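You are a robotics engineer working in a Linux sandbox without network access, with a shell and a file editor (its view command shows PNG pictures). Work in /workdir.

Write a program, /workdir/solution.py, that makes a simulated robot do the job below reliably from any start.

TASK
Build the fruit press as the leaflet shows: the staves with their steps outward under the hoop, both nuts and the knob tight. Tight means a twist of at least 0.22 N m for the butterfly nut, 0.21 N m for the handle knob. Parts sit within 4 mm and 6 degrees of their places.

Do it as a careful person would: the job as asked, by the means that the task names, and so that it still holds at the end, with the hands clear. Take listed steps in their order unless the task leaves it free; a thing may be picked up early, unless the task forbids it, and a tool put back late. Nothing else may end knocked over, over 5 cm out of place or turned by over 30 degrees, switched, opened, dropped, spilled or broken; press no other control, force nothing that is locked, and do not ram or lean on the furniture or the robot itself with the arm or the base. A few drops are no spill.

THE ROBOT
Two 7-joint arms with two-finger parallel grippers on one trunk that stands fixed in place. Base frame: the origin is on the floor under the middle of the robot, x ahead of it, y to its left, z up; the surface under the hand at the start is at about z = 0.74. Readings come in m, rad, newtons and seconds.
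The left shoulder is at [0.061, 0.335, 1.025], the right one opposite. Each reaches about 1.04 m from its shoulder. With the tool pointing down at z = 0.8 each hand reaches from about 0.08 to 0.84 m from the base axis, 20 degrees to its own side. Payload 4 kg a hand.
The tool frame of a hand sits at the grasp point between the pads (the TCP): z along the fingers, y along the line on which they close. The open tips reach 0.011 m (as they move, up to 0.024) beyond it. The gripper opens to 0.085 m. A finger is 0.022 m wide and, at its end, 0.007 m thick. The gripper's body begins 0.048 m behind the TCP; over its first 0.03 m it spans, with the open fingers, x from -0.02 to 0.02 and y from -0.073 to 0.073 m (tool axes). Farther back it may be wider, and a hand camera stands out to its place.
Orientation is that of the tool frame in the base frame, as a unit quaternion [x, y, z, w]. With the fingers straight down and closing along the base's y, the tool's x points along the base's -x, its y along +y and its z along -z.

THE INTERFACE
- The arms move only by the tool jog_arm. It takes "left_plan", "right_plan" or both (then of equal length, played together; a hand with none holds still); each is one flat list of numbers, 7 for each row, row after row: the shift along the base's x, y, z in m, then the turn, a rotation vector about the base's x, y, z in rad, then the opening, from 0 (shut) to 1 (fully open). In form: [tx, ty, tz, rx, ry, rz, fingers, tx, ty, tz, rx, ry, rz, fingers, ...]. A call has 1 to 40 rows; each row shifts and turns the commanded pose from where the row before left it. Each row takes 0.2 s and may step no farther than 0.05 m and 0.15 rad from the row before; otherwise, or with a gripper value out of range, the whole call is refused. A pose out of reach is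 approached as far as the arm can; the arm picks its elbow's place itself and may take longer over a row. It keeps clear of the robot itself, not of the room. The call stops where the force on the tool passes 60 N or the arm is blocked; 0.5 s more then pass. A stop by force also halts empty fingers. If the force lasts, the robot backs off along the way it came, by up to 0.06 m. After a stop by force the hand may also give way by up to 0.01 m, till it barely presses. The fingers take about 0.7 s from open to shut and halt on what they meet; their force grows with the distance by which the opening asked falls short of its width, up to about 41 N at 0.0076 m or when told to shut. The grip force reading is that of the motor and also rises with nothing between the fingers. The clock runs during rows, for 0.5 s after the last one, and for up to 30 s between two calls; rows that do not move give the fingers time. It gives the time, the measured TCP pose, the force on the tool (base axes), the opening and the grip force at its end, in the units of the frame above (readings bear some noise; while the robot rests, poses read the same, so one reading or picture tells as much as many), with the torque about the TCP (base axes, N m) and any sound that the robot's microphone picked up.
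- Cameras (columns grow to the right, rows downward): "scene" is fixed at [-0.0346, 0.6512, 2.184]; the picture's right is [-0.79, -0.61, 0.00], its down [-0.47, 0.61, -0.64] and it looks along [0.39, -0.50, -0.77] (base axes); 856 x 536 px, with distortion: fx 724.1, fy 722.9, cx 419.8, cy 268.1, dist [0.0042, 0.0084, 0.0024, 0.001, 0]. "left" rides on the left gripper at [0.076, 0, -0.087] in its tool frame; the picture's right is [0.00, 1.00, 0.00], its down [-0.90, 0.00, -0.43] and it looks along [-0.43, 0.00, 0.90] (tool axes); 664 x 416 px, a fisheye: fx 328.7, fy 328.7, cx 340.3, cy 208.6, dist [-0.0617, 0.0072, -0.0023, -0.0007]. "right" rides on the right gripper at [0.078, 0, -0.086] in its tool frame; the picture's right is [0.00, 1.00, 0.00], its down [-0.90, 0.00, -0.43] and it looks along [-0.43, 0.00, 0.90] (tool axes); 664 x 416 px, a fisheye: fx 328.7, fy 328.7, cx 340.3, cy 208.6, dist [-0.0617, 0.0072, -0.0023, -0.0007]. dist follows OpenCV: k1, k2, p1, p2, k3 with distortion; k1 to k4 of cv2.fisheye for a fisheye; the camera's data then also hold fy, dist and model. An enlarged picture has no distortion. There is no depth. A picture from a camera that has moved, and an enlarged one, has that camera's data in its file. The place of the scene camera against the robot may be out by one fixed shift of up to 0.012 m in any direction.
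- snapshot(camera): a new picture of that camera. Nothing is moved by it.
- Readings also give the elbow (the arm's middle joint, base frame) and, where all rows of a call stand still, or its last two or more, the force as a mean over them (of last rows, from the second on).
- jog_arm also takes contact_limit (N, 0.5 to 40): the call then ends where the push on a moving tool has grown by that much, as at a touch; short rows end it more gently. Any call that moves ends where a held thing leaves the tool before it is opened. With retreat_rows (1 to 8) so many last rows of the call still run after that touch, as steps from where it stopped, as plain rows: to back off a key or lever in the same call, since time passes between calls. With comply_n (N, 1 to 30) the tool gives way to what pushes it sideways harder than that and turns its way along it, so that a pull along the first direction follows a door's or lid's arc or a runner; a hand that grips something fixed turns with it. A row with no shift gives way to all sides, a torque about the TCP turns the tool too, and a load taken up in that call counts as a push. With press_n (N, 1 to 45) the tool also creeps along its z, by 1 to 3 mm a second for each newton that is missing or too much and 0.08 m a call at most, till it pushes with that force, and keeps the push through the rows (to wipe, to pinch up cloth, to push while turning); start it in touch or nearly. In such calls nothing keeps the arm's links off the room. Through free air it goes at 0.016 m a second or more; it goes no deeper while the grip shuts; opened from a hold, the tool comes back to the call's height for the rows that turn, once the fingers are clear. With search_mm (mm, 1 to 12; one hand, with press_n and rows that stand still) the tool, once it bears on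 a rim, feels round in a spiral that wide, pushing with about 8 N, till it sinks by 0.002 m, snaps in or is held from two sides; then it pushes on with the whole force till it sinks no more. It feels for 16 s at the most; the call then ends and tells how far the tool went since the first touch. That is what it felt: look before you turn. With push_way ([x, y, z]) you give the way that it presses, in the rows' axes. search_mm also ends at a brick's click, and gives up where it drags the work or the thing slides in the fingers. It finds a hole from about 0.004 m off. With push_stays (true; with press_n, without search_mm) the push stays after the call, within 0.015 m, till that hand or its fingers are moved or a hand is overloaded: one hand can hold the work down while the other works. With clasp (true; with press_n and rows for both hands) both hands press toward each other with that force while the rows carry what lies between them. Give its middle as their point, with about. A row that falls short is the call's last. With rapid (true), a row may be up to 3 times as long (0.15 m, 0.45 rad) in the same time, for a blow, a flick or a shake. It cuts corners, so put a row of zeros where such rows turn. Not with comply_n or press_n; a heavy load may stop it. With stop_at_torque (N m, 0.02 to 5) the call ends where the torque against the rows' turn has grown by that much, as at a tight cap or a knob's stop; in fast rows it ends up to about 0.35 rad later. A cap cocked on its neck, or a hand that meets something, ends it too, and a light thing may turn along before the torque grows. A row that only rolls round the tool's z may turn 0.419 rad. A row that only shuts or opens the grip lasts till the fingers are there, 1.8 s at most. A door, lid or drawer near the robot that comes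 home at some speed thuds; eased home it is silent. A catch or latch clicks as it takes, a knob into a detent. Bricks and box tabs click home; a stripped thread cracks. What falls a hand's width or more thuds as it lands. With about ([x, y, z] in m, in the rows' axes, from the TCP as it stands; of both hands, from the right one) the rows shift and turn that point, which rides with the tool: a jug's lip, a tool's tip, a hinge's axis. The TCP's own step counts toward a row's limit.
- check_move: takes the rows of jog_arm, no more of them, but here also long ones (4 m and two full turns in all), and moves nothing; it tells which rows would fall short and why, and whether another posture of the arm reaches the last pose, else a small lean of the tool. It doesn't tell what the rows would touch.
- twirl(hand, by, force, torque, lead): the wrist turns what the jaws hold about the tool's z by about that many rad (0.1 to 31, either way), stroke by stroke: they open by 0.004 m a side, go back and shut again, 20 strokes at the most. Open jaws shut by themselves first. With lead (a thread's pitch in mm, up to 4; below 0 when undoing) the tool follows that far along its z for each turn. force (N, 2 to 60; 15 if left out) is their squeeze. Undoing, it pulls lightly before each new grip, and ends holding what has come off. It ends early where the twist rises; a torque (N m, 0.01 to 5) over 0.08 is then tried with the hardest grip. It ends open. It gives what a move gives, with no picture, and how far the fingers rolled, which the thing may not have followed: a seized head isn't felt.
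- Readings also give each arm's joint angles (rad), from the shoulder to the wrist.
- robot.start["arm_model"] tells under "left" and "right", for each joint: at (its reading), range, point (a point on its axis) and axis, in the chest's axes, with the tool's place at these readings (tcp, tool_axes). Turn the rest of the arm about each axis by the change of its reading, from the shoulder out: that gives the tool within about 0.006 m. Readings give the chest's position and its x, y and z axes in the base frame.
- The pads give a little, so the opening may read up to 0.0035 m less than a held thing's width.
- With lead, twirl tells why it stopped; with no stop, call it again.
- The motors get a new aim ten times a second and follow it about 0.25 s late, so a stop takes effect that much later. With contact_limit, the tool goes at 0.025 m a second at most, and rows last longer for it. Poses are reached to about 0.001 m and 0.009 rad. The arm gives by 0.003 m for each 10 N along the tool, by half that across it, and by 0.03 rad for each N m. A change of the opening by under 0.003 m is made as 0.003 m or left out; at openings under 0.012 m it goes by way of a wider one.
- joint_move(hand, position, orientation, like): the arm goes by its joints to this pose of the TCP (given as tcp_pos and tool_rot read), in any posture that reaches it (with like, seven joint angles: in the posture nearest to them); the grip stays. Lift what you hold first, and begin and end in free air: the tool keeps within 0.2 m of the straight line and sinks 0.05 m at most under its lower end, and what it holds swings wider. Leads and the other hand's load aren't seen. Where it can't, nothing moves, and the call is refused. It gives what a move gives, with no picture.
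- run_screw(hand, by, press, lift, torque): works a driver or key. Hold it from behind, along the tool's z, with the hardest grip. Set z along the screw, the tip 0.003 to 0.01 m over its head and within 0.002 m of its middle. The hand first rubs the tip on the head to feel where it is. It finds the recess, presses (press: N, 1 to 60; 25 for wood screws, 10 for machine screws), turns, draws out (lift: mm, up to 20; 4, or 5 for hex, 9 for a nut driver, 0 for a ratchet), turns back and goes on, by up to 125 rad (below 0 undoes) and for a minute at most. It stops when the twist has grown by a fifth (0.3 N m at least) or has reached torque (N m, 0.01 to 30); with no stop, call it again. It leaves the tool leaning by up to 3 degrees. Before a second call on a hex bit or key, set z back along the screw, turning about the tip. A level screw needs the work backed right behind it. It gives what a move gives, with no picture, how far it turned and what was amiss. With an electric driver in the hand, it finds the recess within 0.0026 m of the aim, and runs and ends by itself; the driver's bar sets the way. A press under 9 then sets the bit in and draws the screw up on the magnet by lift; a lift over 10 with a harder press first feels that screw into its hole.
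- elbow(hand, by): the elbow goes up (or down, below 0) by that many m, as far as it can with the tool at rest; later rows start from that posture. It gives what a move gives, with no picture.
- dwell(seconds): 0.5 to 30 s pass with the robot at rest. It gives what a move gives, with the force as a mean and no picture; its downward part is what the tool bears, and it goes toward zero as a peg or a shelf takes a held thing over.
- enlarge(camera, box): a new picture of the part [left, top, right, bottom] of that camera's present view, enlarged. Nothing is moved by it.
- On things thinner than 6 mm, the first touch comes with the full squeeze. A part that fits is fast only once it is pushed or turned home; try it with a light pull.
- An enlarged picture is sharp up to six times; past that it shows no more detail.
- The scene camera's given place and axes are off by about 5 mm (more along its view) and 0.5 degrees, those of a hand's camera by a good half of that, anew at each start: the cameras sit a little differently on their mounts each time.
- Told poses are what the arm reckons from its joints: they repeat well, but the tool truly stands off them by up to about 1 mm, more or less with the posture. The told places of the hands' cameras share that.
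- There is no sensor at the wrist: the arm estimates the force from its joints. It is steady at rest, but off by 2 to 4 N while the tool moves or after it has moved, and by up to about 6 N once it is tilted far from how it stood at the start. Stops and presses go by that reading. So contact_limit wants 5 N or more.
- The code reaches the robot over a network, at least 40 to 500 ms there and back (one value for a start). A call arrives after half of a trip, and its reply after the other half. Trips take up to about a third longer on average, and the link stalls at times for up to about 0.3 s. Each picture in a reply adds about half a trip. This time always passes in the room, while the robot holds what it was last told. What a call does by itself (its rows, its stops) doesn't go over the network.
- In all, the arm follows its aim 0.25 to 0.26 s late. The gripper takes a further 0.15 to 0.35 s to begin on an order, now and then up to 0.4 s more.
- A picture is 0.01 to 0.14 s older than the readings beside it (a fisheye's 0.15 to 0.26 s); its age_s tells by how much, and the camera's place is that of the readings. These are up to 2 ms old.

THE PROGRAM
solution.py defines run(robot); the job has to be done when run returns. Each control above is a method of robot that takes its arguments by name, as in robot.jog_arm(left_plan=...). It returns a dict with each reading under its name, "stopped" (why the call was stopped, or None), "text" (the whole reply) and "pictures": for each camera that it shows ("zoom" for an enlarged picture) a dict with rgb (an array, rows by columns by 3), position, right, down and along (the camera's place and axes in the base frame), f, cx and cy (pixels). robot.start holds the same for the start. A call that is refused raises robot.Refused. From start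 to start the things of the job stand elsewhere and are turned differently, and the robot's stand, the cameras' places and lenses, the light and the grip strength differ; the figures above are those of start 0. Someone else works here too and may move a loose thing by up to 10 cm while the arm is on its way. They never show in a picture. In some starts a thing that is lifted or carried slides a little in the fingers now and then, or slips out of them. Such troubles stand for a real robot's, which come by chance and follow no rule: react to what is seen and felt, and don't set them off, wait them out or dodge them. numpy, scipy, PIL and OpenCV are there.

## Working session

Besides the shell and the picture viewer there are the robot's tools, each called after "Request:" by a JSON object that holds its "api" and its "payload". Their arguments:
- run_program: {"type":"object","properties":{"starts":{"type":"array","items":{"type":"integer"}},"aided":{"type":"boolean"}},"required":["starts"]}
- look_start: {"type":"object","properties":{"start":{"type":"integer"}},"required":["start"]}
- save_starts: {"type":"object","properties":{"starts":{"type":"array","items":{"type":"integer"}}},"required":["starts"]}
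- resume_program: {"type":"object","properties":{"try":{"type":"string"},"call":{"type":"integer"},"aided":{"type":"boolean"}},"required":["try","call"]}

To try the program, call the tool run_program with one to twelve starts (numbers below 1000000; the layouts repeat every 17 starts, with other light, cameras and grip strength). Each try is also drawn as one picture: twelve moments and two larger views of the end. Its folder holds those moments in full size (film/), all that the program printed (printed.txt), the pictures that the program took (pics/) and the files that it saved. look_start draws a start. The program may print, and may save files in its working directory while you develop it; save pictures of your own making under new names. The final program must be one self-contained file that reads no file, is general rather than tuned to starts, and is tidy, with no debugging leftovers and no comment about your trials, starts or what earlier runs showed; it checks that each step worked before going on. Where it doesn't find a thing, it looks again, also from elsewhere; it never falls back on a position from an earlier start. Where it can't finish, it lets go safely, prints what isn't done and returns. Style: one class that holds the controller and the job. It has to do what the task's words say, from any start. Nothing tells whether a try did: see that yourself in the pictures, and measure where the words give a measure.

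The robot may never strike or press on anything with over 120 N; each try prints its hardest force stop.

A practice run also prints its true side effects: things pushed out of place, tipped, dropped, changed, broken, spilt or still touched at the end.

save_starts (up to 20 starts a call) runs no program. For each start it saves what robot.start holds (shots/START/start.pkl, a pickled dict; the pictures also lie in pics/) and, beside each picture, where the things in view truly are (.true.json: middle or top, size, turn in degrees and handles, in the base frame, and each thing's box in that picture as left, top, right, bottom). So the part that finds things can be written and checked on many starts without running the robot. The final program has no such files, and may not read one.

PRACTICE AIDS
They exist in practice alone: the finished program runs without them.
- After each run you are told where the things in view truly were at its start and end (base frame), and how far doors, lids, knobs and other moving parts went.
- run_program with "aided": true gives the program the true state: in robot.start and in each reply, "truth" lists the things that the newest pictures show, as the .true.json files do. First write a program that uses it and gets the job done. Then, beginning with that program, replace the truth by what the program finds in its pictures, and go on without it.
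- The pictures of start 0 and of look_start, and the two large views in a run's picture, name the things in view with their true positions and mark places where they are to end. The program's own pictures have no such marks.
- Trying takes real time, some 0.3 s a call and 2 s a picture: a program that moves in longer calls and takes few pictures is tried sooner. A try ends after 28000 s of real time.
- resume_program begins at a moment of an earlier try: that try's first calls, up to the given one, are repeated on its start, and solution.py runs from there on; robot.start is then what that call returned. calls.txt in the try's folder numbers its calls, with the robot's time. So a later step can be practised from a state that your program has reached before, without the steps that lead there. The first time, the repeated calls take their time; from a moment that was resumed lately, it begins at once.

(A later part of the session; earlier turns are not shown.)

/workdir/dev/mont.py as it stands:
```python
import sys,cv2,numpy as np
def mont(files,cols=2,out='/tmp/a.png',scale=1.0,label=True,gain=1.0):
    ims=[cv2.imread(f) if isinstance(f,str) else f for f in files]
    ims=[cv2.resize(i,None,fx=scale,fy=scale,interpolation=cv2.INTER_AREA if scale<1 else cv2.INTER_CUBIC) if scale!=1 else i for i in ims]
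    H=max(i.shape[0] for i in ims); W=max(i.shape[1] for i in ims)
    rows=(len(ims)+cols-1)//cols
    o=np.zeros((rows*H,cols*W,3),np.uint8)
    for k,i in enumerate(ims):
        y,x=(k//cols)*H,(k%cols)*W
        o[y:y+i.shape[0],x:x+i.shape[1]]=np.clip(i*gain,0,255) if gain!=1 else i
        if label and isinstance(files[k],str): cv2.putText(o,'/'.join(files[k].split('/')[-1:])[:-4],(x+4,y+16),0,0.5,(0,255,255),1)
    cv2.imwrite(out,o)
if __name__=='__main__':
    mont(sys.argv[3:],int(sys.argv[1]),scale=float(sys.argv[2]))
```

Request:
{"api": "run_program", "payload": {"starts": [73,74,75,76,77,78,79,80,81,82,83,84]}}

```text
start 73: the program ran to its end; ended at 1343 s after 482 calls; force stops 0; side effects: none; picture: runs/041_start73/film.png
truly, at the start (base frame, m): press basin middle [0.514, 0.08, 0.829], turned 177.0 degrees; stave middle [0.576, 0.418, 0.796], turned 93.0 degrees; stave middle [0.577, 0.382, 0.796], turned 93.0 degrees; stave middle [0.579, 0.346, 0.796], turned 93.0 degrees; stave middle [0.581, 0.31, 0.796], turned 93.0 degrees; stave middle [0.582, 0.274, 0.796], turned 93.0 degrees; stave middle [0.693, 0.357, 0.796], turned 83.0 degrees; stave middle [0.689, 0.321, 0.796], turned 83.0 degrees; stave middle [0.685, 0.285, 0.796], turned 83.0 degrees; stave middle [0.68, 0.25, 0.796], turned 83.0 degrees; stave middle [0.676, 0.214, 0.796], turned 83.0 degrees; hoop middle [0.424, 0.345, 0.748], turned -43.0 degrees; press beam middle [0.695, -0.204, 0.796], turned -80.0 degrees; press handle middle [0.515, -0.225, 0.746], turned 93.0 degrees; butterfly nut middle [0.41, -0.323, 0.75], turned 52.0 degrees; butterfly nut middle [0.458, -0.134, 0.75], turned 122.0 degrees
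truly, at the end (base frame, m): press basin middle [0.514, 0.079, 0.829], turned 176.0 degrees; stave middle [0.51, 0.008, 0.8], turned 176.0 degrees; stave middle [0.543, 0.017, 0.8], turned -148.0 degrees; stave middle [0.567, 0.077, 0.8], turned -76.0 degrees; stave middle [0.548, 0.106, 0.8], turned -40.0 degrees; stave middle [0.565, 0.043, 0.8], turned -112.0 degrees; stave middle [0.478, 0.021, 0.8], turned 140.0 degrees; stave middle [0.46, 0.05, 0.8], turned 104.0 degrees; stave middle [0.461, 0.084, 0.8], turned 68.0 degrees; stave middle [0.483, 0.11, 0.8], turned 32.0 degrees; stave middle [0.517, 0.119, 0.8], turned -4.0 degrees; hoop middle [0.513, 0.064, 0.837], turned -4.0 degrees; press beam middle [0.512, 0.064, 0.896], turned 176.0 degrees; press handle middle [0.513, 0.064, 0.935], turned -3.0 degrees; butterfly nut middle [0.415, 0.07, 0.912], turned 101.0 degrees; butterfly nut middle [0.611, 0.057, 0.912], turned 12.0 degrees
Setback: the handle left the fingers.
The press is built.

start 74: the program ran to its end; ended at 1298 s after 487 calls; force stops 0; side effects: none; picture: runs/041_start74/film.png
truly, at the start (base frame, m): press basin middle [0.652, -0.012, 0.829], turned 166.0 degrees; stave middle [0.638, 0.301, 0.796], turned 86.0 degrees; stave middle [0.636, 0.265, 0.796], turned 86.0 degrees; stave middle [0.633, 0.229, 0.796], turned 86.0 degrees; stave middle [0.63, 0.193, 0.796], turned 86.0 degrees; stave middle [0.628, 0.157, 0.796], turned 86.0 degrees; stave middle [0.765, 0.306, 0.796], turned 82.0 degrees; stave middle [0.76, 0.27, 0.796], turned 82.0 degrees; stave middle [0.755, 0.234, 0.796], turned 82.0 degrees; stave middle [0.75, 0.199, 0.796], turned 82.0 degrees; stave middle [0.745, 0.163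, 0.796], turned 82.0 degrees; hoop middle [0.518, 0.277, 0.748], turned -171.0 degrees; press beam middle [0.663, -0.281, 0.796], turned 81.0 degrees; press handle middle [0.465, -0.266, 0.746], turned 77.0 degrees; butterfly nut middle [0.522, -0.195, 0.75], turned -82.0 degrees; butterfly nut middle [0.542, -0.436, 0.75], turned 115.0 degrees
truly, at the end (base frame, m): press basin middle [0.576, -0.007, 0.829], turned 160.0 degrees; stave middle [0.527, 0.014, 0.8], turned 51.0 degrees; stave middle [0.626, -0.023, 0.8], turned -93.0 degrees; stave middle [0.556, 0.033, 0.8], turned 16.0 degrees; stave middle [0.617, 0.01, 0.8], turned -56.0 degrees; stave middle [0.59, 0.031, 0.8], turned -20.0 degrees; stave middle [0.551, -0.073, 0.8], turned 160.0 degrees; stave middle [0.586, -0.074, 0.8], turned -164.0 degrees; stave middle [0.614, -0.055, 0.8], turned -128.0 degrees; stave middle [0.515, -0.019, 0.8], turned 87.0 degrees; stave middle [0.524, -0.052, 0.8], turned 124.0 degrees; hoop middle [0.57, -0.02, 0.837], turned 159.0 degrees; press beam middle [0.571, -0.021, 0.896], turned -21.0 degrees; press handle middle [0.57, -0.021, 0.935], turned -20.0 degrees; butterfly nut middle [0.662, -0.055, 0.912], turned -95.0 degrees; butterfly nut middle [0.479, 0.013, 0.912], turned 100.0 degrees
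The press is built.

start 75: the program ran to its end; ended at 1424 s after 467 calls; force stops 0; side effects: none; picture: runs/041_start75/film.png
truly, at the start (base frame, m): press basin middle [0.577, -0.015, 0.829], turned -93.0 degrees; stave middle [0.62, 0.311, 0.796], turned 95.0 degrees; stave middle [0.622, 0.275, 0.796], turned 95.0 degrees; stave middle [0.625, 0.24, 0.796], turned 95.0 degrees; stave middle [0.628, 0.204, 0.796], turned 95.0 degrees; stave middle [0.631, 0.168, 0.796], turned 95.0 degrees; stave middle [0.72, 0.292, 0.796], turned 81.0 degrees; stave middle [0.714, 0.257, 0.796], turned 81.0 degrees; stave middle [0.708, 0.221, 0.796], turned 81.0 degrees; stave middle [0.703, 0.186, 0.796], turned 81.0 degrees; stave middle [0.697, 0.15, 0.796], turned 81.0 degrees; hoop middle [0.507, 0.219, 0.748], turned 171.0 degrees; press beam middle [0.751, -0.341, 0.796], turned -77.0 degrees; press handle middle [0.573, -0.223, 0.746], turned -110.0 degrees; butterfly nut middle [0.437, -0.164, 0.75], turned -68.0 degrees; butterfly nut middle [0.564, -0.324, 0.75], turned 166.0 degrees
truly, at the end (base frame, m): press basin middle [0.544, -0.021, 0.829], turned -94.0 degrees; stave middle [0.517, 0.013, 0.8], turned 50.0 degrees; stave middle [0.574, -0.076, 0.8], turned -165.0 degrees; stave middle [0.607, 0.007, 0.8], turned -58.0 degrees; stave middle [0.58, 0.029, 0.8], turned -22.0 degrees; stave middle [0.513, -0.052, 0.8], turned 122.0 degrees; stave middle [0.603, -0.057, 0.8], turned -130.0 degrees; stave middle [0.54, -0.074, 0.8], turned 158.0 degrees; stave middle [0.504, -0.019, 0.8], turned 87.0 degrees; stave middle [0.546, 0.031, 0.8], turned 14.0 degrees; hoop middle [0.559, -0.023, 0.837], turned 86.0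 degrees; press beam middle [0.559, -0.022, 0.896], turned -94.0 degrees; press handle middle [0.559, -0.023, 0.935], turned -93.0 degrees; butterfly nut middle [0.566, 0.075, 0.912], turned -154.0 degrees; butterfly nut middle [0.554, -0.12, 0.912], turned 86.0 degrees; handle knob middle [0.559, -0.022, 0.951], turned -138.0 degrees
The press is built.

start 76: the program ran to its end; ended at 1548 s after 516 calls; force stops 0; side effects: none; picture: runs/041_start76/film.png
truly, at the start (base frame, m): press basin middle [0.534, -0.129, 0.829], turned -180.0 degrees; stave middle [0.555, 0.18, 0.796], turned 87.0 degrees; stave middle [0.553, 0.144, 0.796], turned 87.0 degrees; stave middle [0.551, 0.108, 0.796], turned 87.0 degrees; stave middle [0.549, 0.072, 0.796], turned 87.0 degrees; stave middle [0.547, 0.036, 0.796], turned 87.0 degrees; stave middle [0.685, 0.168, 0.796], turned 72.0 degrees; stave middle [0.674, 0.134, 0.796], turned 72.0 degrees; stave middle [0.663, 0.1, 0.796], turned 72.0 degrees; stave middle [0.652, 0.065, 0.796], turned 72.0 degrees; stave middle [0.641, 0.031, 0.796], turned 72.0 degrees; hoop middle [0.433, 0.127, 0.748], turned -14.0 degrees; press beam middle [0.626, -0.428, 0.796], turned 71.0 degrees; press handle middle [0.423, -0.305, 0.746], turned -28.0 degrees; butterfly nut middle [0.385, -0.421, 0.75], turned 175.0 degrees; butterfly nut middle [0.483, -0.405, 0.75], turned 86.0 degrees
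truly, at the end (base frame, m): press basin middle [0.492, -0.09, 0.829], turned -176.0 degrees; stave middle [0.523, -0.059, 0.8], turned -32.0 degrees; stave middle [0.547, -0.12, 0.8], turned -104.0 degrees; stave middle [0.439, -0.093, 0.8], turned 76.0 degrees; stave middle [0.489, -0.05, 0.8], turned 4.0 degrees; stave middle [0.458, -0.063, 0.8], turned 41.0 degrees; stave middle [0.441, -0.127, 0.8], turned 112.0 degrees; stave middle [0.464, -0.153, 0.8], turned 148.0 degrees; stave middle [0.497, -0.161, 0.8], turned -176.0 degrees; stave middle [0.529, -0.148, 0.8], turned -140.0 degrees; stave middle [0.545, -0.085, 0.8], turned -68.0 degrees; hoop middle [0.494, -0.106, 0.837], turned 4.0 degrees; press beam middle [0.493, -0.105, 0.896], turned 4.0 degrees; press handle middle [0.493, -0.106, 0.935], turned 4.0 degrees; butterfly nut middle [0.395, -0.113, 0.912], turned -85.0 degrees; butterfly nut middle [0.591, -0.099, 0.912], turned 80.0 degrees
Setback: the hoop is not where it was.
The press is built.

start 77: the program ran to its end; ended at 1410 s after 474 calls; force stops 0; side effects: none; picture: runs/041_start77/film.png
truly, at the start (base frame, m): press basin middle [0.489, -0.012, 0.829], turned -98.0 degrees; stave middle [0.529, 0.337, 0.796], turned 91.0 degrees; stave middle [0.529, 0.301, 0.796], turned 91.0 degrees; stave middle [0.53, 0.265, 0.796], turned 91.0 degrees; stave middle [0.531, 0.229, 0.796], turned 91.0 degrees; stave middle [0.532, 0.193, 0.796], turned 91.0 degrees; stave middle [0.701, 0.324, 0.796], turned 78.0 degrees; stave middle [0.694, 0.289, 0.796], turned 78.0 degrees; stave middle [0.686, 0.254, 0.796], turned 78.0 degrees; stave middle [0.679, 0.219, 0.796], turned 78.0 degrees; stave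 middle [0.671, 0.184, 0.796], turned 78.0 degrees; hoop middle [0.413, 0.252, 0.748], turned 169.0 degrees; press beam middle [0.728, -0.322, 0.796], turned -149.0 degrees; press handle middle [0.665, -0.022, 0.746], turned -119.0 degrees; butterfly nut middle [0.481, -0.255, 0.75], turned -37.0 degrees; butterfly nut middle [0.447, -0.197, 0.75], turned -146.0 degrees
truly, at the end (base frame, m): press basin middle [0.489, -0.011, 0.829], turned -99.0 degrees; stave middle [0.465, 0.025, 0.8], turned 45.0 degrees; stave middle [0.559, -0.022, 0.8], turned -99.0 degrees; stave middle [0.553, 0.012, 0.8], turned -63.0 degrees; stave middle [0.543, -0.053, 0.8], turned -135.0 degrees; stave middle [0.529, 0.036, 0.8], turned -27.0 degrees; stave middle [0.479, -0.063, 0.8], turned 153.0 degrees; stave middle [0.455, -0.039, 0.8], turned 117.0 degrees; stave middle [0.513, -0.068, 0.8], turned -171.0 degrees; stave middle [0.449, -0.006, 0.8], turned 82.0 degrees; stave middle [0.495, 0.041, 0.8], turned 9.0 degrees; hoop middle [0.505, -0.013, 0.837], turned 81.0 degrees; press beam middle [0.505, -0.014, 0.896], turned 81.0 degrees; press handle middle [0.505, -0.013, 0.935], turned -99.0 degrees; butterfly nut middle [0.519, 0.083, 0.912], turned -102.0 degrees; butterfly nut middle [0.489, -0.111, 0.912], turned 129.0 degrees
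The press is built.

start 78: the program ran to its end; ended at 1348 s after 464 calls; force stops 0; side effects: none; picture: runs/041_start78/film.png
truly, at the start (base frame, m): press basin middle [0.636, -0.042, 0.829], turned -42.0 degrees; stave middle [0.575, 0.373, 0.796], turned 90.0 degrees; stave middle [0.575, 0.337, 0.796], turned 90.0 degrees; stave middle [0.575, 0.301, 0.796], turned 90.0 degrees; stave middle [0.575, 0.265, 0.796], turned 90.0 degrees; stave middle [0.574, 0.229, 0.796], turned 90.0 degrees; stave middle [0.744, 0.34, 0.796], turned 65.0 degrees; stave middle [0.729, 0.307, 0.796], turned 65.0 degrees; stave middle [0.714, 0.274, 0.796], turned 65.0 degrees; stave middle [0.699, 0.242, 0.796], turned 65.0 degrees; stave middle [0.683, 0.209, 0.796], turned 65.0 degrees; hoop middle [0.454, 0.349, 0.748], turned 163.0 degrees; press beam middle [0.809, -0.333, 0.796], turned 24.0 degrees; press handle middle [0.65, -0.337, 0.746], turned 94.0 degrees; butterfly nut middle [0.417, -0.047, 0.75], turned 57.0 degrees; butterfly nut middle [0.41, -0.275, 0.75], turned -159.0 degrees
truly, at the end (base frame, m): press basin middle [0.57, -0.01, 0.829], turned -48.0 degrees; stave middle [0.534, 0.028, 0.8], turned 60.0 degrees; stave middle [0.63, -0.027, 0.8], turned -120.0 degrees; stave middle [0.637, 0.006, 0.8], turned -84.0 degrees; stave middle [0.559, 0.051, 0.8], turned 24.0 degrees; stave middle [0.623, 0.037, 0.8], turned -48.0 degrees; stave middle [0.594, 0.055, 0.8], turned -12.0 degrees; stave middle [0.541, -0.037, 0.8], turned 132.0 degrees; stave middle [0.57, -0.054, 0.8], turned 168.0 degrees; stave middle [0.527, -0.005, 0.8], turned 96.0 degrees; stave middle [0.604, -0.05, 0.8], turned -156.0 degrees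; hoop middle [0.581, 0.0, 0.837], turned 132.0 degrees; press beam middle [0.582, 0.001, 0.896], turned 132.0 degrees; press handle middle [0.582, 0.0, 0.935], turned 132.0 degrees; butterfly nut middle [0.647, -0.073, 0.912], turned 86.0 degrees; butterfly nut middle [0.517, 0.074, 0.912], turned -75.0 degrees
The press is built.

start 79: the program ran to its end; ended at 1601 s after 493 calls; force stops 0; side effects: none; picture: runs/041_start79/film.png
truly, at the start (base frame, m): press basin middle [0.627, -0.104, 0.829], turned 94.0 degrees; stave middle [0.567, 0.21, 0.796], turned 93.0 degrees; stave middle [0.569, 0.174, 0.796], turned 93.0 degrees; stave middle [0.57, 0.138, 0.796], turned 93.0 degrees; stave middle [0.572, 0.102, 0.796], turned 93.0 degrees; stave middle [0.574, 0.066, 0.796], turned 93.0 degrees; stave middle [0.689, 0.272, 0.796], turned 73.0 degrees; stave middle [0.678, 0.238, 0.796], turned 73.0 degrees; stave middle [0.668, 0.203, 0.796], turned 73.0 degrees; stave middle [0.658, 0.169, 0.796], turned 73.0 degrees; stave middle [0.648, 0.134, 0.796], turned 73.0 degrees; hoop middle [0.432, 0.207, 0.748], turned -82.0 degrees; press beam middle [0.547, -0.454, 0.796], turned 57.0 degrees; press handle middle [0.423, -0.244, 0.746], turned 88.0 degrees; butterfly nut middle [0.38, -0.148, 0.75], turned 168.0 degrees; butterfly nut middle [0.738, -0.333, 0.75], turned -96.0 degrees
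truly, at the end (base frame, m): press basin middle [0.495, -0.07, 0.829], turned 93.0 degrees; stave middle [0.526, -0.1, 0.8], turned -123.0 degrees; stave middle [0.535, -0.067, 0.8], turned -87.0 degrees; stave middle [0.522, -0.035, 0.8], turned -51.0 degrees; stave middle [0.493, -0.017, 0.8], turned -15.0 degrees; stave middle [0.499, -0.122, 0.8], turned -158.0 degrees; stave middle [0.437, -0.105, 0.8], turned 129.0 degrees; stave middle [0.465, -0.124, 0.8], turned 165.0 degrees; stave middle [0.424, -0.074, 0.8], turned 94.0 degrees; stave middle [0.433, -0.04, 0.8], turned 57.0 degrees; stave middle [0.459, -0.019, 0.8], turned 21.0 degrees; hoop middle [0.48, -0.07, 0.837], turned -87.0 degrees; press beam middle [0.48, -0.07, 0.896], turned 93.0 degrees; press handle middle [0.48, -0.07, 0.935], turned 93.0 degrees; butterfly nut middle [0.485, -0.168, 0.912], turned 82.0 degrees; butterfly nut middle [0.474, 0.027, 0.912], turned -75.0 degrees
The press is built.

start 80: the program ran to its end; ended at 1339 s after 467 calls; force stops 0; side effects: none; picture: runs/041_start80/film.png
truly, at the start (base frame, m): press basin middle [0.629, 0.022, 0.829], turned 3.0 degrees; stave middle [0.584, 0.376, 0.796], turned 84.0 degrees; stave middle [0.58, 0.34, 0.796], turned 84.0 degrees; stave middle [0.577, 0.305, 0.796], turned 84.0 degrees; stave middle [0.573, 0.269, 0.796], turned 84.0 degrees; stave middle [0.569, 0.233, 0.796], turned 84.0 degrees; stave middle [0.649, 0.419, 0.796], turned 92.0 degrees; stave middle [0.651, 0.383, 0.796], turned 92.0 degrees; stave middle [0.652, 0.347, 0.796], turned 92.0 degrees; stave middle [0.653, 0.311, 0.796], turned 92.0 degrees; stave middle [0.654, 0.275, 0.796], turned 92.0 degrees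; hoop middle [0.422, 0.339, 0.748], turned 134.0 degrees; press beam middle [0.648, -0.247, 0.796], turned -94.0 degrees; press handle middle [0.513, -0.333, 0.746], turned 104.0 degrees; butterfly nut middle [0.405, 0.119, 0.75], turned 96.0 degrees; butterfly nut middle [0.477, -0.138, 0.75], turned -90.0 degrees
truly, at the end (base frame, m): press basin middle [0.537, -0.017, 0.829], turned -3.0 degrees; stave middle [0.486, 0.018, 0.8], turned 69.0 degrees; stave middle [0.485, -0.016, 0.8], turned 105.0 degrees; stave middle [0.569, -0.047, 0.8], turned -147.0 degrees; stave middle [0.508, 0.045, 0.8], turned 33.0 degrees; stave middle [0.541, 0.054, 0.8], turned -3.0 degrees; stave middle [0.504, -0.044, 0.8], turned 141.0 degrees; stave middle [0.536, -0.056, 0.8], turned 177.0 degrees; stave middle [0.59, -0.021, 0.8], turned -111.0 degrees; stave middle [0.592, 0.013, 0.8], turned -75.0 degrees; stave middle [0.573, 0.042, 0.8], turned -39.0 degrees; hoop middle [0.539, 0.0, 0.837], turned 177.0 degrees; press beam middle [0.539, -0.001, 0.896], turned 177.0 degrees; press handle middle [0.539, 0.0, 0.935], turned 178.0 degrees; butterfly nut middle [0.44, 0.003, 0.912], turned 14.0 degrees; butterfly nut middle [0.636, -0.006, 0.912], turned -92.0 degrees
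The press is built.

start 81: the program ran to its end; ended at 1381 s after 508 calls; force stops 0; side effects: none; picture: runs/041_start81/film.png
truly, at the start (base frame, m): press basin middle [0.656, 0.001, 0.829], turned 8.0 degrees; stave middle [0.69, 0.355, 0.796], turned 73.0 degrees; stave middle [0.68, 0.321, 0.796], turned 73.0 degrees; stave middle [0.669, 0.286, 0.796], turned 73.0 degrees; stave middle [0.659, 0.252, 0.796], turned 73.0 degrees; stave middle [0.649, 0.217, 0.796], turned 73.0 degrees; stave middle [0.753, 0.318, 0.796], turned 88.0 degrees; stave middle [0.752, 0.282, 0.796], turned 88.0 degrees; stave middle [0.75, 0.246, 0.796], turned 88.0 degrees; stave middle [0.748, 0.21, 0.796], turned 88.0 degrees; stave middle [0.747, 0.174, 0.796], turned 88.0 degrees; hoop middle [0.524, 0.303, 0.748], turned -160.0 degrees; press beam middle [0.779, -0.317, 0.796], turned 104.0 degrees; press handle middle [0.477, -0.103, 0.746], turned -113.0 degrees; butterfly nut middle [0.485, 0.034, 0.75], turned 124.0 degrees; butterfly nut middle [0.664, -0.193, 0.75], turned 22.0 degrees
truly, at the end (base frame, m): press basin middle [0.556, -0.045, 0.829], turned 1.0 degrees; stave middle [0.524, -0.075, 0.8], turned 145.0 degrees; stave middle [0.503, -0.048, 0.8], turned 109.0 degrees; stave middle [0.557, -0.085, 0.8], turned -179.0 degrees; stave middle [0.589, -0.074, 0.8], turned -143.0 degrees; stave middle [0.608, -0.046, 0.8], turned -107.0 degrees; stave middle [0.522, 0.014, 0.8], turned 38.0 degrees; stave middle [0.502, -0.014, 0.8], turned 74.0 degrees; stave middle [0.607, -0.011, 0.8], turned -71.0 degrees; stave middle [0.554, 0.025, 0.8], turned 1.0 degrees; stave middle [0.587, 0.016, 0.8], turned -35.0 degrees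; hoop middle [0.556, -0.03, 0.837], turned -178.0 degrees; press beam middle [0.555, -0.031, 0.896], turned 1.0 degrees; press handle middle [0.555, -0.03, 0.935], turned -179.0 degrees; butterfly nut middle [0.653, -0.028, 0.912], turned 92.0 degrees; butterfly nut middle [0.457, -0.032, 0.912], turned 92.0 degrees
The press is built.

start 82: the program ran to its end; ended at 1414 s after 450 calls; force stops 0; side effects: none; picture: runs/041_start82/film.png
truly, at the start (base frame, m): press basin middle [0.446, -0.074, 0.829], turned 128.0 degrees; stave middle [0.516, 0.259, 0.796], turned 68.0 degrees; stave middle [0.502, 0.225, 0.796], turned 68.0 degrees; stave middle [0.488, 0.192, 0.796], turned 68.0 degrees; stave middle [0.475, 0.159, 0.796], turned 68.0 degrees; stave middle [0.461, 0.125, 0.796], turned 68.0 degrees; stave middle [0.595, 0.284, 0.796], turned 90.0 degrees; stave middle [0.595, 0.248, 0.796], turned 90.0 degrees; stave middle [0.595, 0.212, 0.796], turned 90.0 degrees; stave middle [0.595, 0.176, 0.796], turned 90.0 degrees; stave middle [0.594, 0.14, 0.796], turned 90.0 degrees; hoop middle [0.714, 0.006, 0.748], turned -169.0 degrees; press beam middle [0.717, -0.305, 0.796], turned 98.0 degrees; press handle middle [0.541, -0.369, 0.746], turned -65.0 degrees; butterfly nut middle [0.394, -0.311, 0.75], turned 158.0 degrees; butterfly nut middle [0.635, -0.149, 0.75], turned -12.0 degrees
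truly, at the end (base frame, m): press basin middle [0.446, -0.074, 0.829], turned 128.0 degrees; stave middle [0.39, -0.117, 0.8], turned 127.0 degrees; stave middle [0.378, -0.085, 0.8], turned 91.0 degrees; stave middle [0.415, -0.031, 0.8], turned 20.0 degrees; stave middle [0.479, -0.115, 0.8], turned -124.0 degrees; stave middle [0.489, -0.082, 0.8], turned -88.0 degrees; stave middle [0.418, -0.137, 0.8], turned 164.0 degrees; stave middle [0.452, -0.135, 0.8], turned -160.0 degrees; stave middle [0.388, -0.052, 0.8], turned 55.0 degrees; stave middle [0.45, -0.03, 0.8], turned -16.0 degrees; stave middle [0.478, -0.049, 0.8], turned -52.0 degrees; hoop middle [0.435, -0.084, 0.837], turned -53.0 degrees; press beam middle [0.435, -0.084, 0.896], turned 127.0 degrees; press handle middle [0.435, -0.084, 0.935], turned -52.0 degrees; butterfly nut middle [0.494, -0.161, 0.912], turned 82.0 degrees; butterfly nut middle [0.374, -0.006, 0.912], turned -64.0 degrees
The press is built.

start 83: the program ran to its end; ended at 2617 s after 860 calls; force stops 0; side effects: none; picture: runs/041_start83/film.png
truly, at the start (base frame, m): press basin middle [0.6, -0.011, 0.829], turned -119.0 degrees; stave middle [0.629, 0.318, 0.796], turned 87.0 degrees; stave middle [0.627, 0.282, 0.796], turned 87.0 degrees; stave middle [0.625, 0.246, 0.796], turned 87.0 degrees; stave middle [0.623, 0.21, 0.796], turned 87.0 degrees; stave middle [0.62, 0.174, 0.796], turned 87.0 degrees; stave middle [0.705, 0.353, 0.796], turned 95.0 degrees; stave middle [0.708, 0.317, 0.796], turned 95.0 degrees; stave middle [0.711, 0.281, 0.796], turned 95.0 degrees; stave middle [0.714, 0.245, 0.796], turned 95.0 degrees; stave middle [0.717, 0.21, 0.796], turned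 95.0 degrees; hoop middle [0.481, 0.271, 0.748], turned -50.0 degrees; press beam middle [0.685, -0.283, 0.796], turned 7.0 degrees; press handle middle [0.416, -0.29, 0.746], turned 90.0 degrees; butterfly nut middle [0.473, -0.418, 0.75], turned -84.0 degrees; butterfly nut middle [0.417, 0.094, 0.75], turned 120.0 degrees
truly, at the end (base frame, m): press basin middle [0.536, -0.024, 0.829], turned -123.0 degrees; stave middle [0.535, -0.087, 0.8], turned 165.0 degrees; stave middle [0.569, -0.084, 0.8], turned -159.0 degrees; stave middle [0.506, -0.068, 0.8], turned 129.0 degrees; stave middle [0.563, 0.021, 0.8], turned -15.0 degrees; stave middle [0.592, 0.002, 0.8], turned -50.0 degrees; stave middle [0.596, -0.062, 0.8], turned -123.0 degrees; stave middle [0.503, -0.003, 0.8], turned 57.0 degrees; stave middle [0.529, 0.019, 0.8], turned 22.0 degrees; stave middle [0.494, -0.036, 0.8], turned 93.0 degrees; hoop middle [0.55, -0.033, 0.837], turned -123.0 degrees; press beam middle [0.55, -0.033, 0.896], turned 57.0 degrees; press handle middle [0.55, -0.033, 0.935], turned 58.0 degrees; butterfly nut middle [0.602, 0.05, 0.912], turned -77.0 degrees; butterfly nut middle [0.496, -0.115, 0.912], turned 56.0 degrees; handle knob middle [0.55, -0.033, 0.951], turned 66.0 degrees
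Setback: the nut 2 did not come tight.
Setback: the nut 2 did not come tight.
Setback: the nut 2 did not come tight.
The press is built.

start 84: the program ran to its end; ended at 3586 s after 1567 calls; force stops 0; side effects: none; picture: runs/041_start84/film.png
truly, at the start (base frame, m): press basin middle [0.455, -0.052, 0.829], turned 83.0 degrees; stave middle [0.584, 0.294, 0.796], turned 89.0 degrees; stave middle [0.584, 0.258, 0.796], turned 89.0 degrees; stave middle [0.583, 0.222, 0.796], turned 89.0 degrees; stave middle [0.583, 0.186, 0.796], turned 89.0 degrees; stave middle [0.582, 0.15, 0.796], turned 89.0 degrees; stave middle [0.669, 0.253, 0.796], turned 87.0 degrees; stave middle [0.667, 0.217, 0.796], turned 87.0 degrees; stave middle [0.665, 0.181, 0.796], turned 87.0 degrees; stave middle [0.663, 0.145, 0.796], turned 87.0 degrees; stave middle [0.661, 0.109, 0.796], turned 87.0 degrees; hoop middle [0.437, 0.2, 0.748], turned 114.0 degrees; press beam middle [0.729, -0.364, 0.796], turned -160.0 degrees; press handle middle [0.518, -0.326, 0.746], turned -94.0 degrees; butterfly nut middle [0.702, -0.045, 0.75], turned 137.0 degrees; butterfly nut middle [0.46, -0.246, 0.75], turned 104.0 degrees
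truly, at the end (base frame, m): press basin middle [0.454, -0.053, 0.829], turned 82.0 degrees; stave middle [0.39, -0.077, 0.8], turned 118.0 degrees; stave middle [0.384, -0.043, 0.8], turned 82.0 degrees; stave middle [0.449, -0.105, 0.8], turned -170.0 degrees; stave middle [0.488, -0.024, 0.8], turned -62.0 degrees; stave middle [0.463, 0.0, 0.8], turned -25.0 degrees; stave middle [0.415, -0.1, 0.8], turned 154.0 degrees; stave middle [0.479, -0.089, 0.8], turned -134.0 degrees; stave middle [0.399, -0.012, 0.8], turned 46.0 degrees; stave middle [0.494, -0.058, 0.8], turned -98.0 degrees; stave middle [0.429, 0.004, 0.8], turned 10.0 degrees; hoop middle [0.44, -0.051, 0.837], turned 85.0 degrees; press beam middle [0.44, -0.05, 0.896], turned 82.0 degrees; press handle middle [0.518, -0.326, 0.746], turned -94.0 degrees; butterfly nut middle [0.426, -0.148, 0.912], turned 89.0 degrees; butterfly nut middle [0.339, -0.303, 0.747], turned 45.0 degrees
Setback: the stave 4 left the fingers.
Setback: the basin is not where it was.
Setback: the nut 1 is not on its stud.
Setback: the nut 2 is not on its stud.
Setback: the left hand fell short.
Setback: the left hand fell short.
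Setback: the fingers missed the nut 1.
Setback: the fingers missed the nut 1.
Setback: the fingers missed the nut 1.
Setback: the right hand fell short.
Setback: the fingers missed the nut 1.
Setback: the fingers missed the nut 1.
Setback: the right hand fell short.
Setback: no way was found to move the nut 1.
Not done: the butterfly nuts, the handle, the knob.
```

```bash
cd /workdir; cp solution.py /tmp/solution_041.py; ls runs/041_start83 runs/041_start83/pics | head -20; ls runs/041_start83/pics | wc -l; grep -n twirl runs/041_start83/calls.txt | cut -c1-260 | head -50
```

```text
runs/041_start83:
calls.txt
film
film.png
pics
printed.txt
solution.py

runs/041_start83/pics:
000_left.json
000_left.png
000_right.json
000_right.png
000_scene.json
000_scene.png
007_zoom.json
007_zoom.png
008_zoom.json
008_zoom.png
009_zoom.json
428
294:294 569.5 s twirl
299:299 630.8 s twirl
304:304 651.1 s twirl
309:309 669.9 s twirl
314:314 688.4 s twirl
319:319 706.8 s twirl
324:324 731.9 s twirl
329:329 749.5 s twirl
334:334 767.1 s twirl
339:339 784.3 s twirl
344:344 802.0 s twirl
349:349 820.4 s twirl
354:354 837.6 s twirl
359:359 854.9 s twirl
364:364 872.4 s twirl
369:369 890.5 s twirl
374:374 908.3 s twirl
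379:379 925.8 s twirl
384:384 943.5 s twirl
389:389 961.2 s twirl
415:415 1023.6 s twirl
420:420 1041.2 s twirl
425:425 1058.8 s twirl
430:430 1076.1 s twirl
435:435 1093.3 s twirl
440:440 1111.4 s twirl
445:445 1129.1 s twirl
450:450 1146.6 s twirl
455:455 1163.6 s twirl
460:460 1181.2 s twirl
465:465 1198.5 s twirl
470:470 1216.4 s twirl
475:475 1234.4 s twirl
480:480 1252.1 s twirl
485:485 1269.7 s twirl
490:490 1286.9 s twirl
495:495 1304.5 s twirl
500:500 1321.9 s twirl
505:505 1339.4 s twirl
510:510 1357.2 s twirl
536:536 1419.0 s twirl
541:541 1436.7 s twirl
546:546 1453.9 s twirl
551:551 1471.6 s twirl
556:556 1489.3 s twirl
561:561 1507.0 s twirl
566:566 1524.1 s twirl
571:571 1541.6 s twirl
576:576 1559.2 s twirl
581:581 1576.6 s twirl
```

View /workdir/runs/041_start84/film.png

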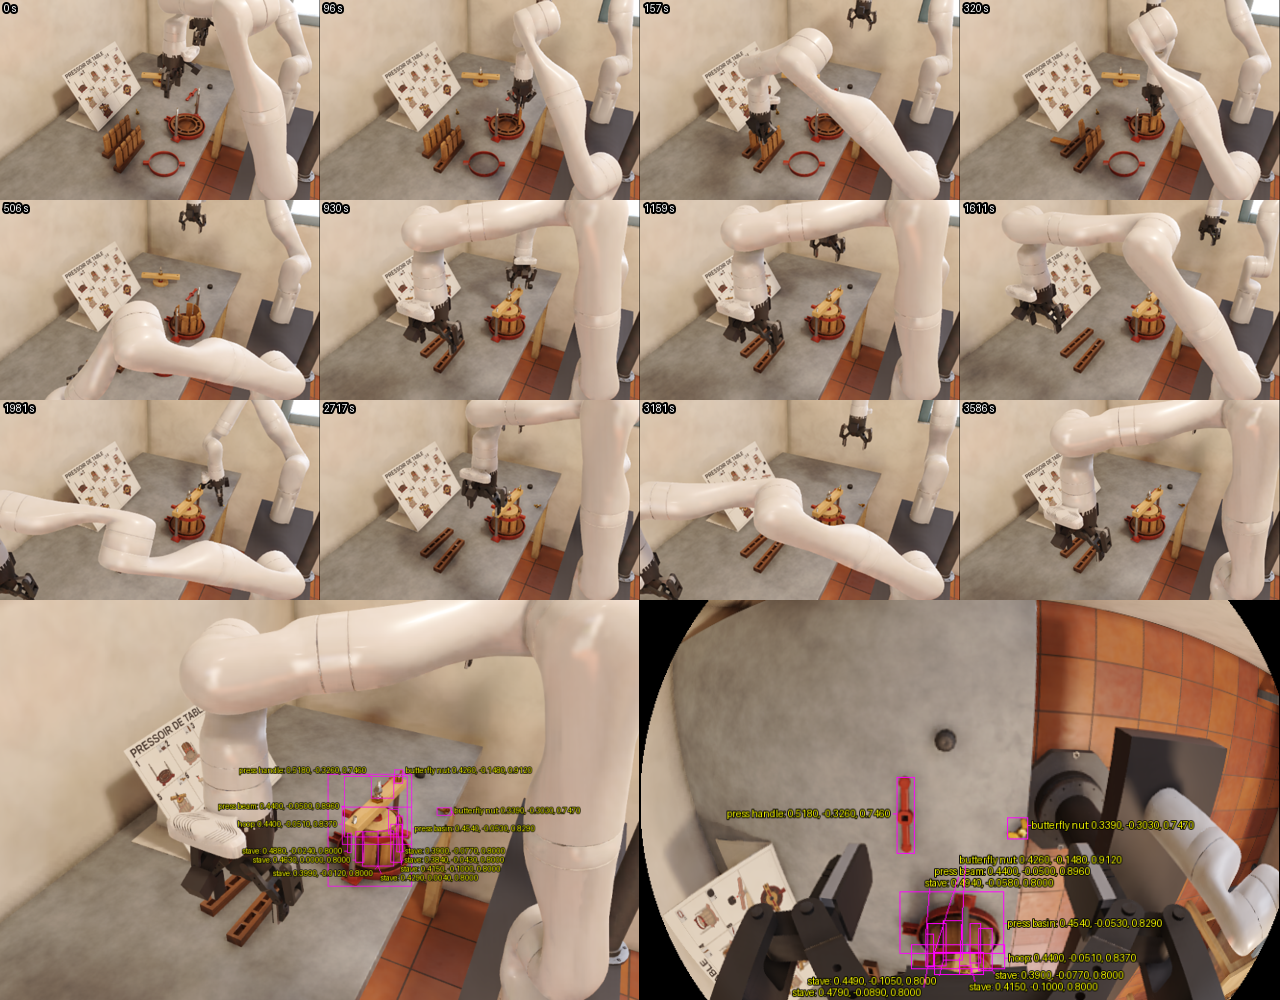

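```bash
cd /workdir/runs/041_start84; cat printed.txt | head -3; grep -n -E "twirl" calls.txt | awk '{printf "%s(%s) ", $1, $2}'; echo; ls pics | grep png | awk -F_ '$1>370 && $1<720' | tr '\n' ' '; cat pics/007_zoom.json | head -c 700; ls film; sed -n 1,3p calls.txt
```

```text
Setback: the stave 4 left the fingers.
Setback: the basin is not where it was.
Setback: the nut 1 is not on its stud.
362:362(816.8) 367:367(879.8) 372:372(901.5) 377:377(921.5) 382:382(941.8) 387:387(961.5) 392:392(987.8) 397:397(1021.2) 402:402(1032.2) 517:517(1301.8) 522:522(1313.4) 
375_left.png 377_left.png 379_left.png 384_zoom.png 387_zoom.png 389_zoom.png 392_zoom.png 397_zoom.png 399_zoom.png 406_zoom.png 412_zoom.png 418_zoom.png 423_zoom.png 428_zoom.png 434_zoom.png 439_zoom.png 445_zoom.png 450_zoom.png 455_zoom.png 462_right.png 464_right.png 466_right.png 470_left.png 472_left.png 474_left.png 476_right.png 477_zoom.png 479_right.png 480_zoom.png 482_right.png 483_zoom.png 486_right.png 487_zoom.png 489_right.png 490_zoom.png 492_right.png 493_zoom.png 495_right.png 496_zoom.png 498_right.png 499_zoom.png 501_right.png 502_zoom.png 506_left.png 508_left.png 510_left.png 515_right.png 517_right.png 519_right.png 521_right.png 522_zoom.png 524_right.png 525_zoom.png 527_right.png 528_zoom.png 530_right.png 531_zoom.png 533_right.png 534_zoom.png 536_right.png 537_zoom.png 539_left.png 540_zoom.png 542_left.png 543_zoom.png 546_left.png 547_zoom.png 550_zoom.png 552_zoom.png 554_zoom.png 559_zoom.png 561_zoom.png 569_zoom.png 575_zoom.png 580_zoom.png 586_right.png 588_right.png 590_right.png 594_left.png 596_left.png 598_left.png 600_right.png 601_zoom.png 603_right.png 604_zoom.png 607_right.png 608_zoom.png 610_right.png 611_zoom.png 613_right.png 614_zoom.png 616_right.png 617_zoom.png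 619_right.png 620_zoom.png 622_right.png 623_zoom.png 625_right.png 626_zoom.png 628_right.png 629_zoom.png 631_right.png 632_zoom.png 634_right.png 635_zoom.png 640_left.png 642_left.png 644_left.png 648_right.png 650_right.png 652_right.png 654_left.png 655_zoom.png 657_left.png 658_zoom.png 660_left.png 661_zoom.png 663_right.png 664_zoom.png 666_right.png 667_zoom.png 669_right.png 670_zoom.png 672_right.png 673_zoom.png 676_right.png 677_zoom.png 679_right.png 680_zoom.png 683_zoom.png 690_left.png 692_left.png 694_left.png 698_right.png 700_right.png 702_right.png 704_right.png 705_zoom.png 707_right.png 708_zoom.png 710_right.png 711_zoom.png 714_right.png 715_zoom.png 717_right.png 718_zoom.png {"position": [0.4202, 0.5554, 1.1661], "right": [1.0, -0.0042, 0.0003], "down": [-0.0039, -0.903, 0.4297], "along": [-0.0015, -0.4297, -0.903], "f": 422.2, "cx": 333.9, "cy": 267.2, "age_s": 0.216}00_0s.png
01_96s.png
02_157s.png
03_320s.png
04_506s.png
05_930s.png
06_1159s.png
07_1611s.png
08_1981s.png
09_2717s.png
10_3181s.png
11_3586s.png
1 8.6 s jog_arm
2 9.9 s jog_arm
3 18.6 s jog_arm
```

```bash
cd /workdir/runs/041_start84/pics; python3 ../../../dev/mont.py 4 0.5 {406,412,418,423,428,434,439,445,450,455,547,550,552,554,559,561,569,575,580,683}_zoom.png
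```

```text
(no output)
```

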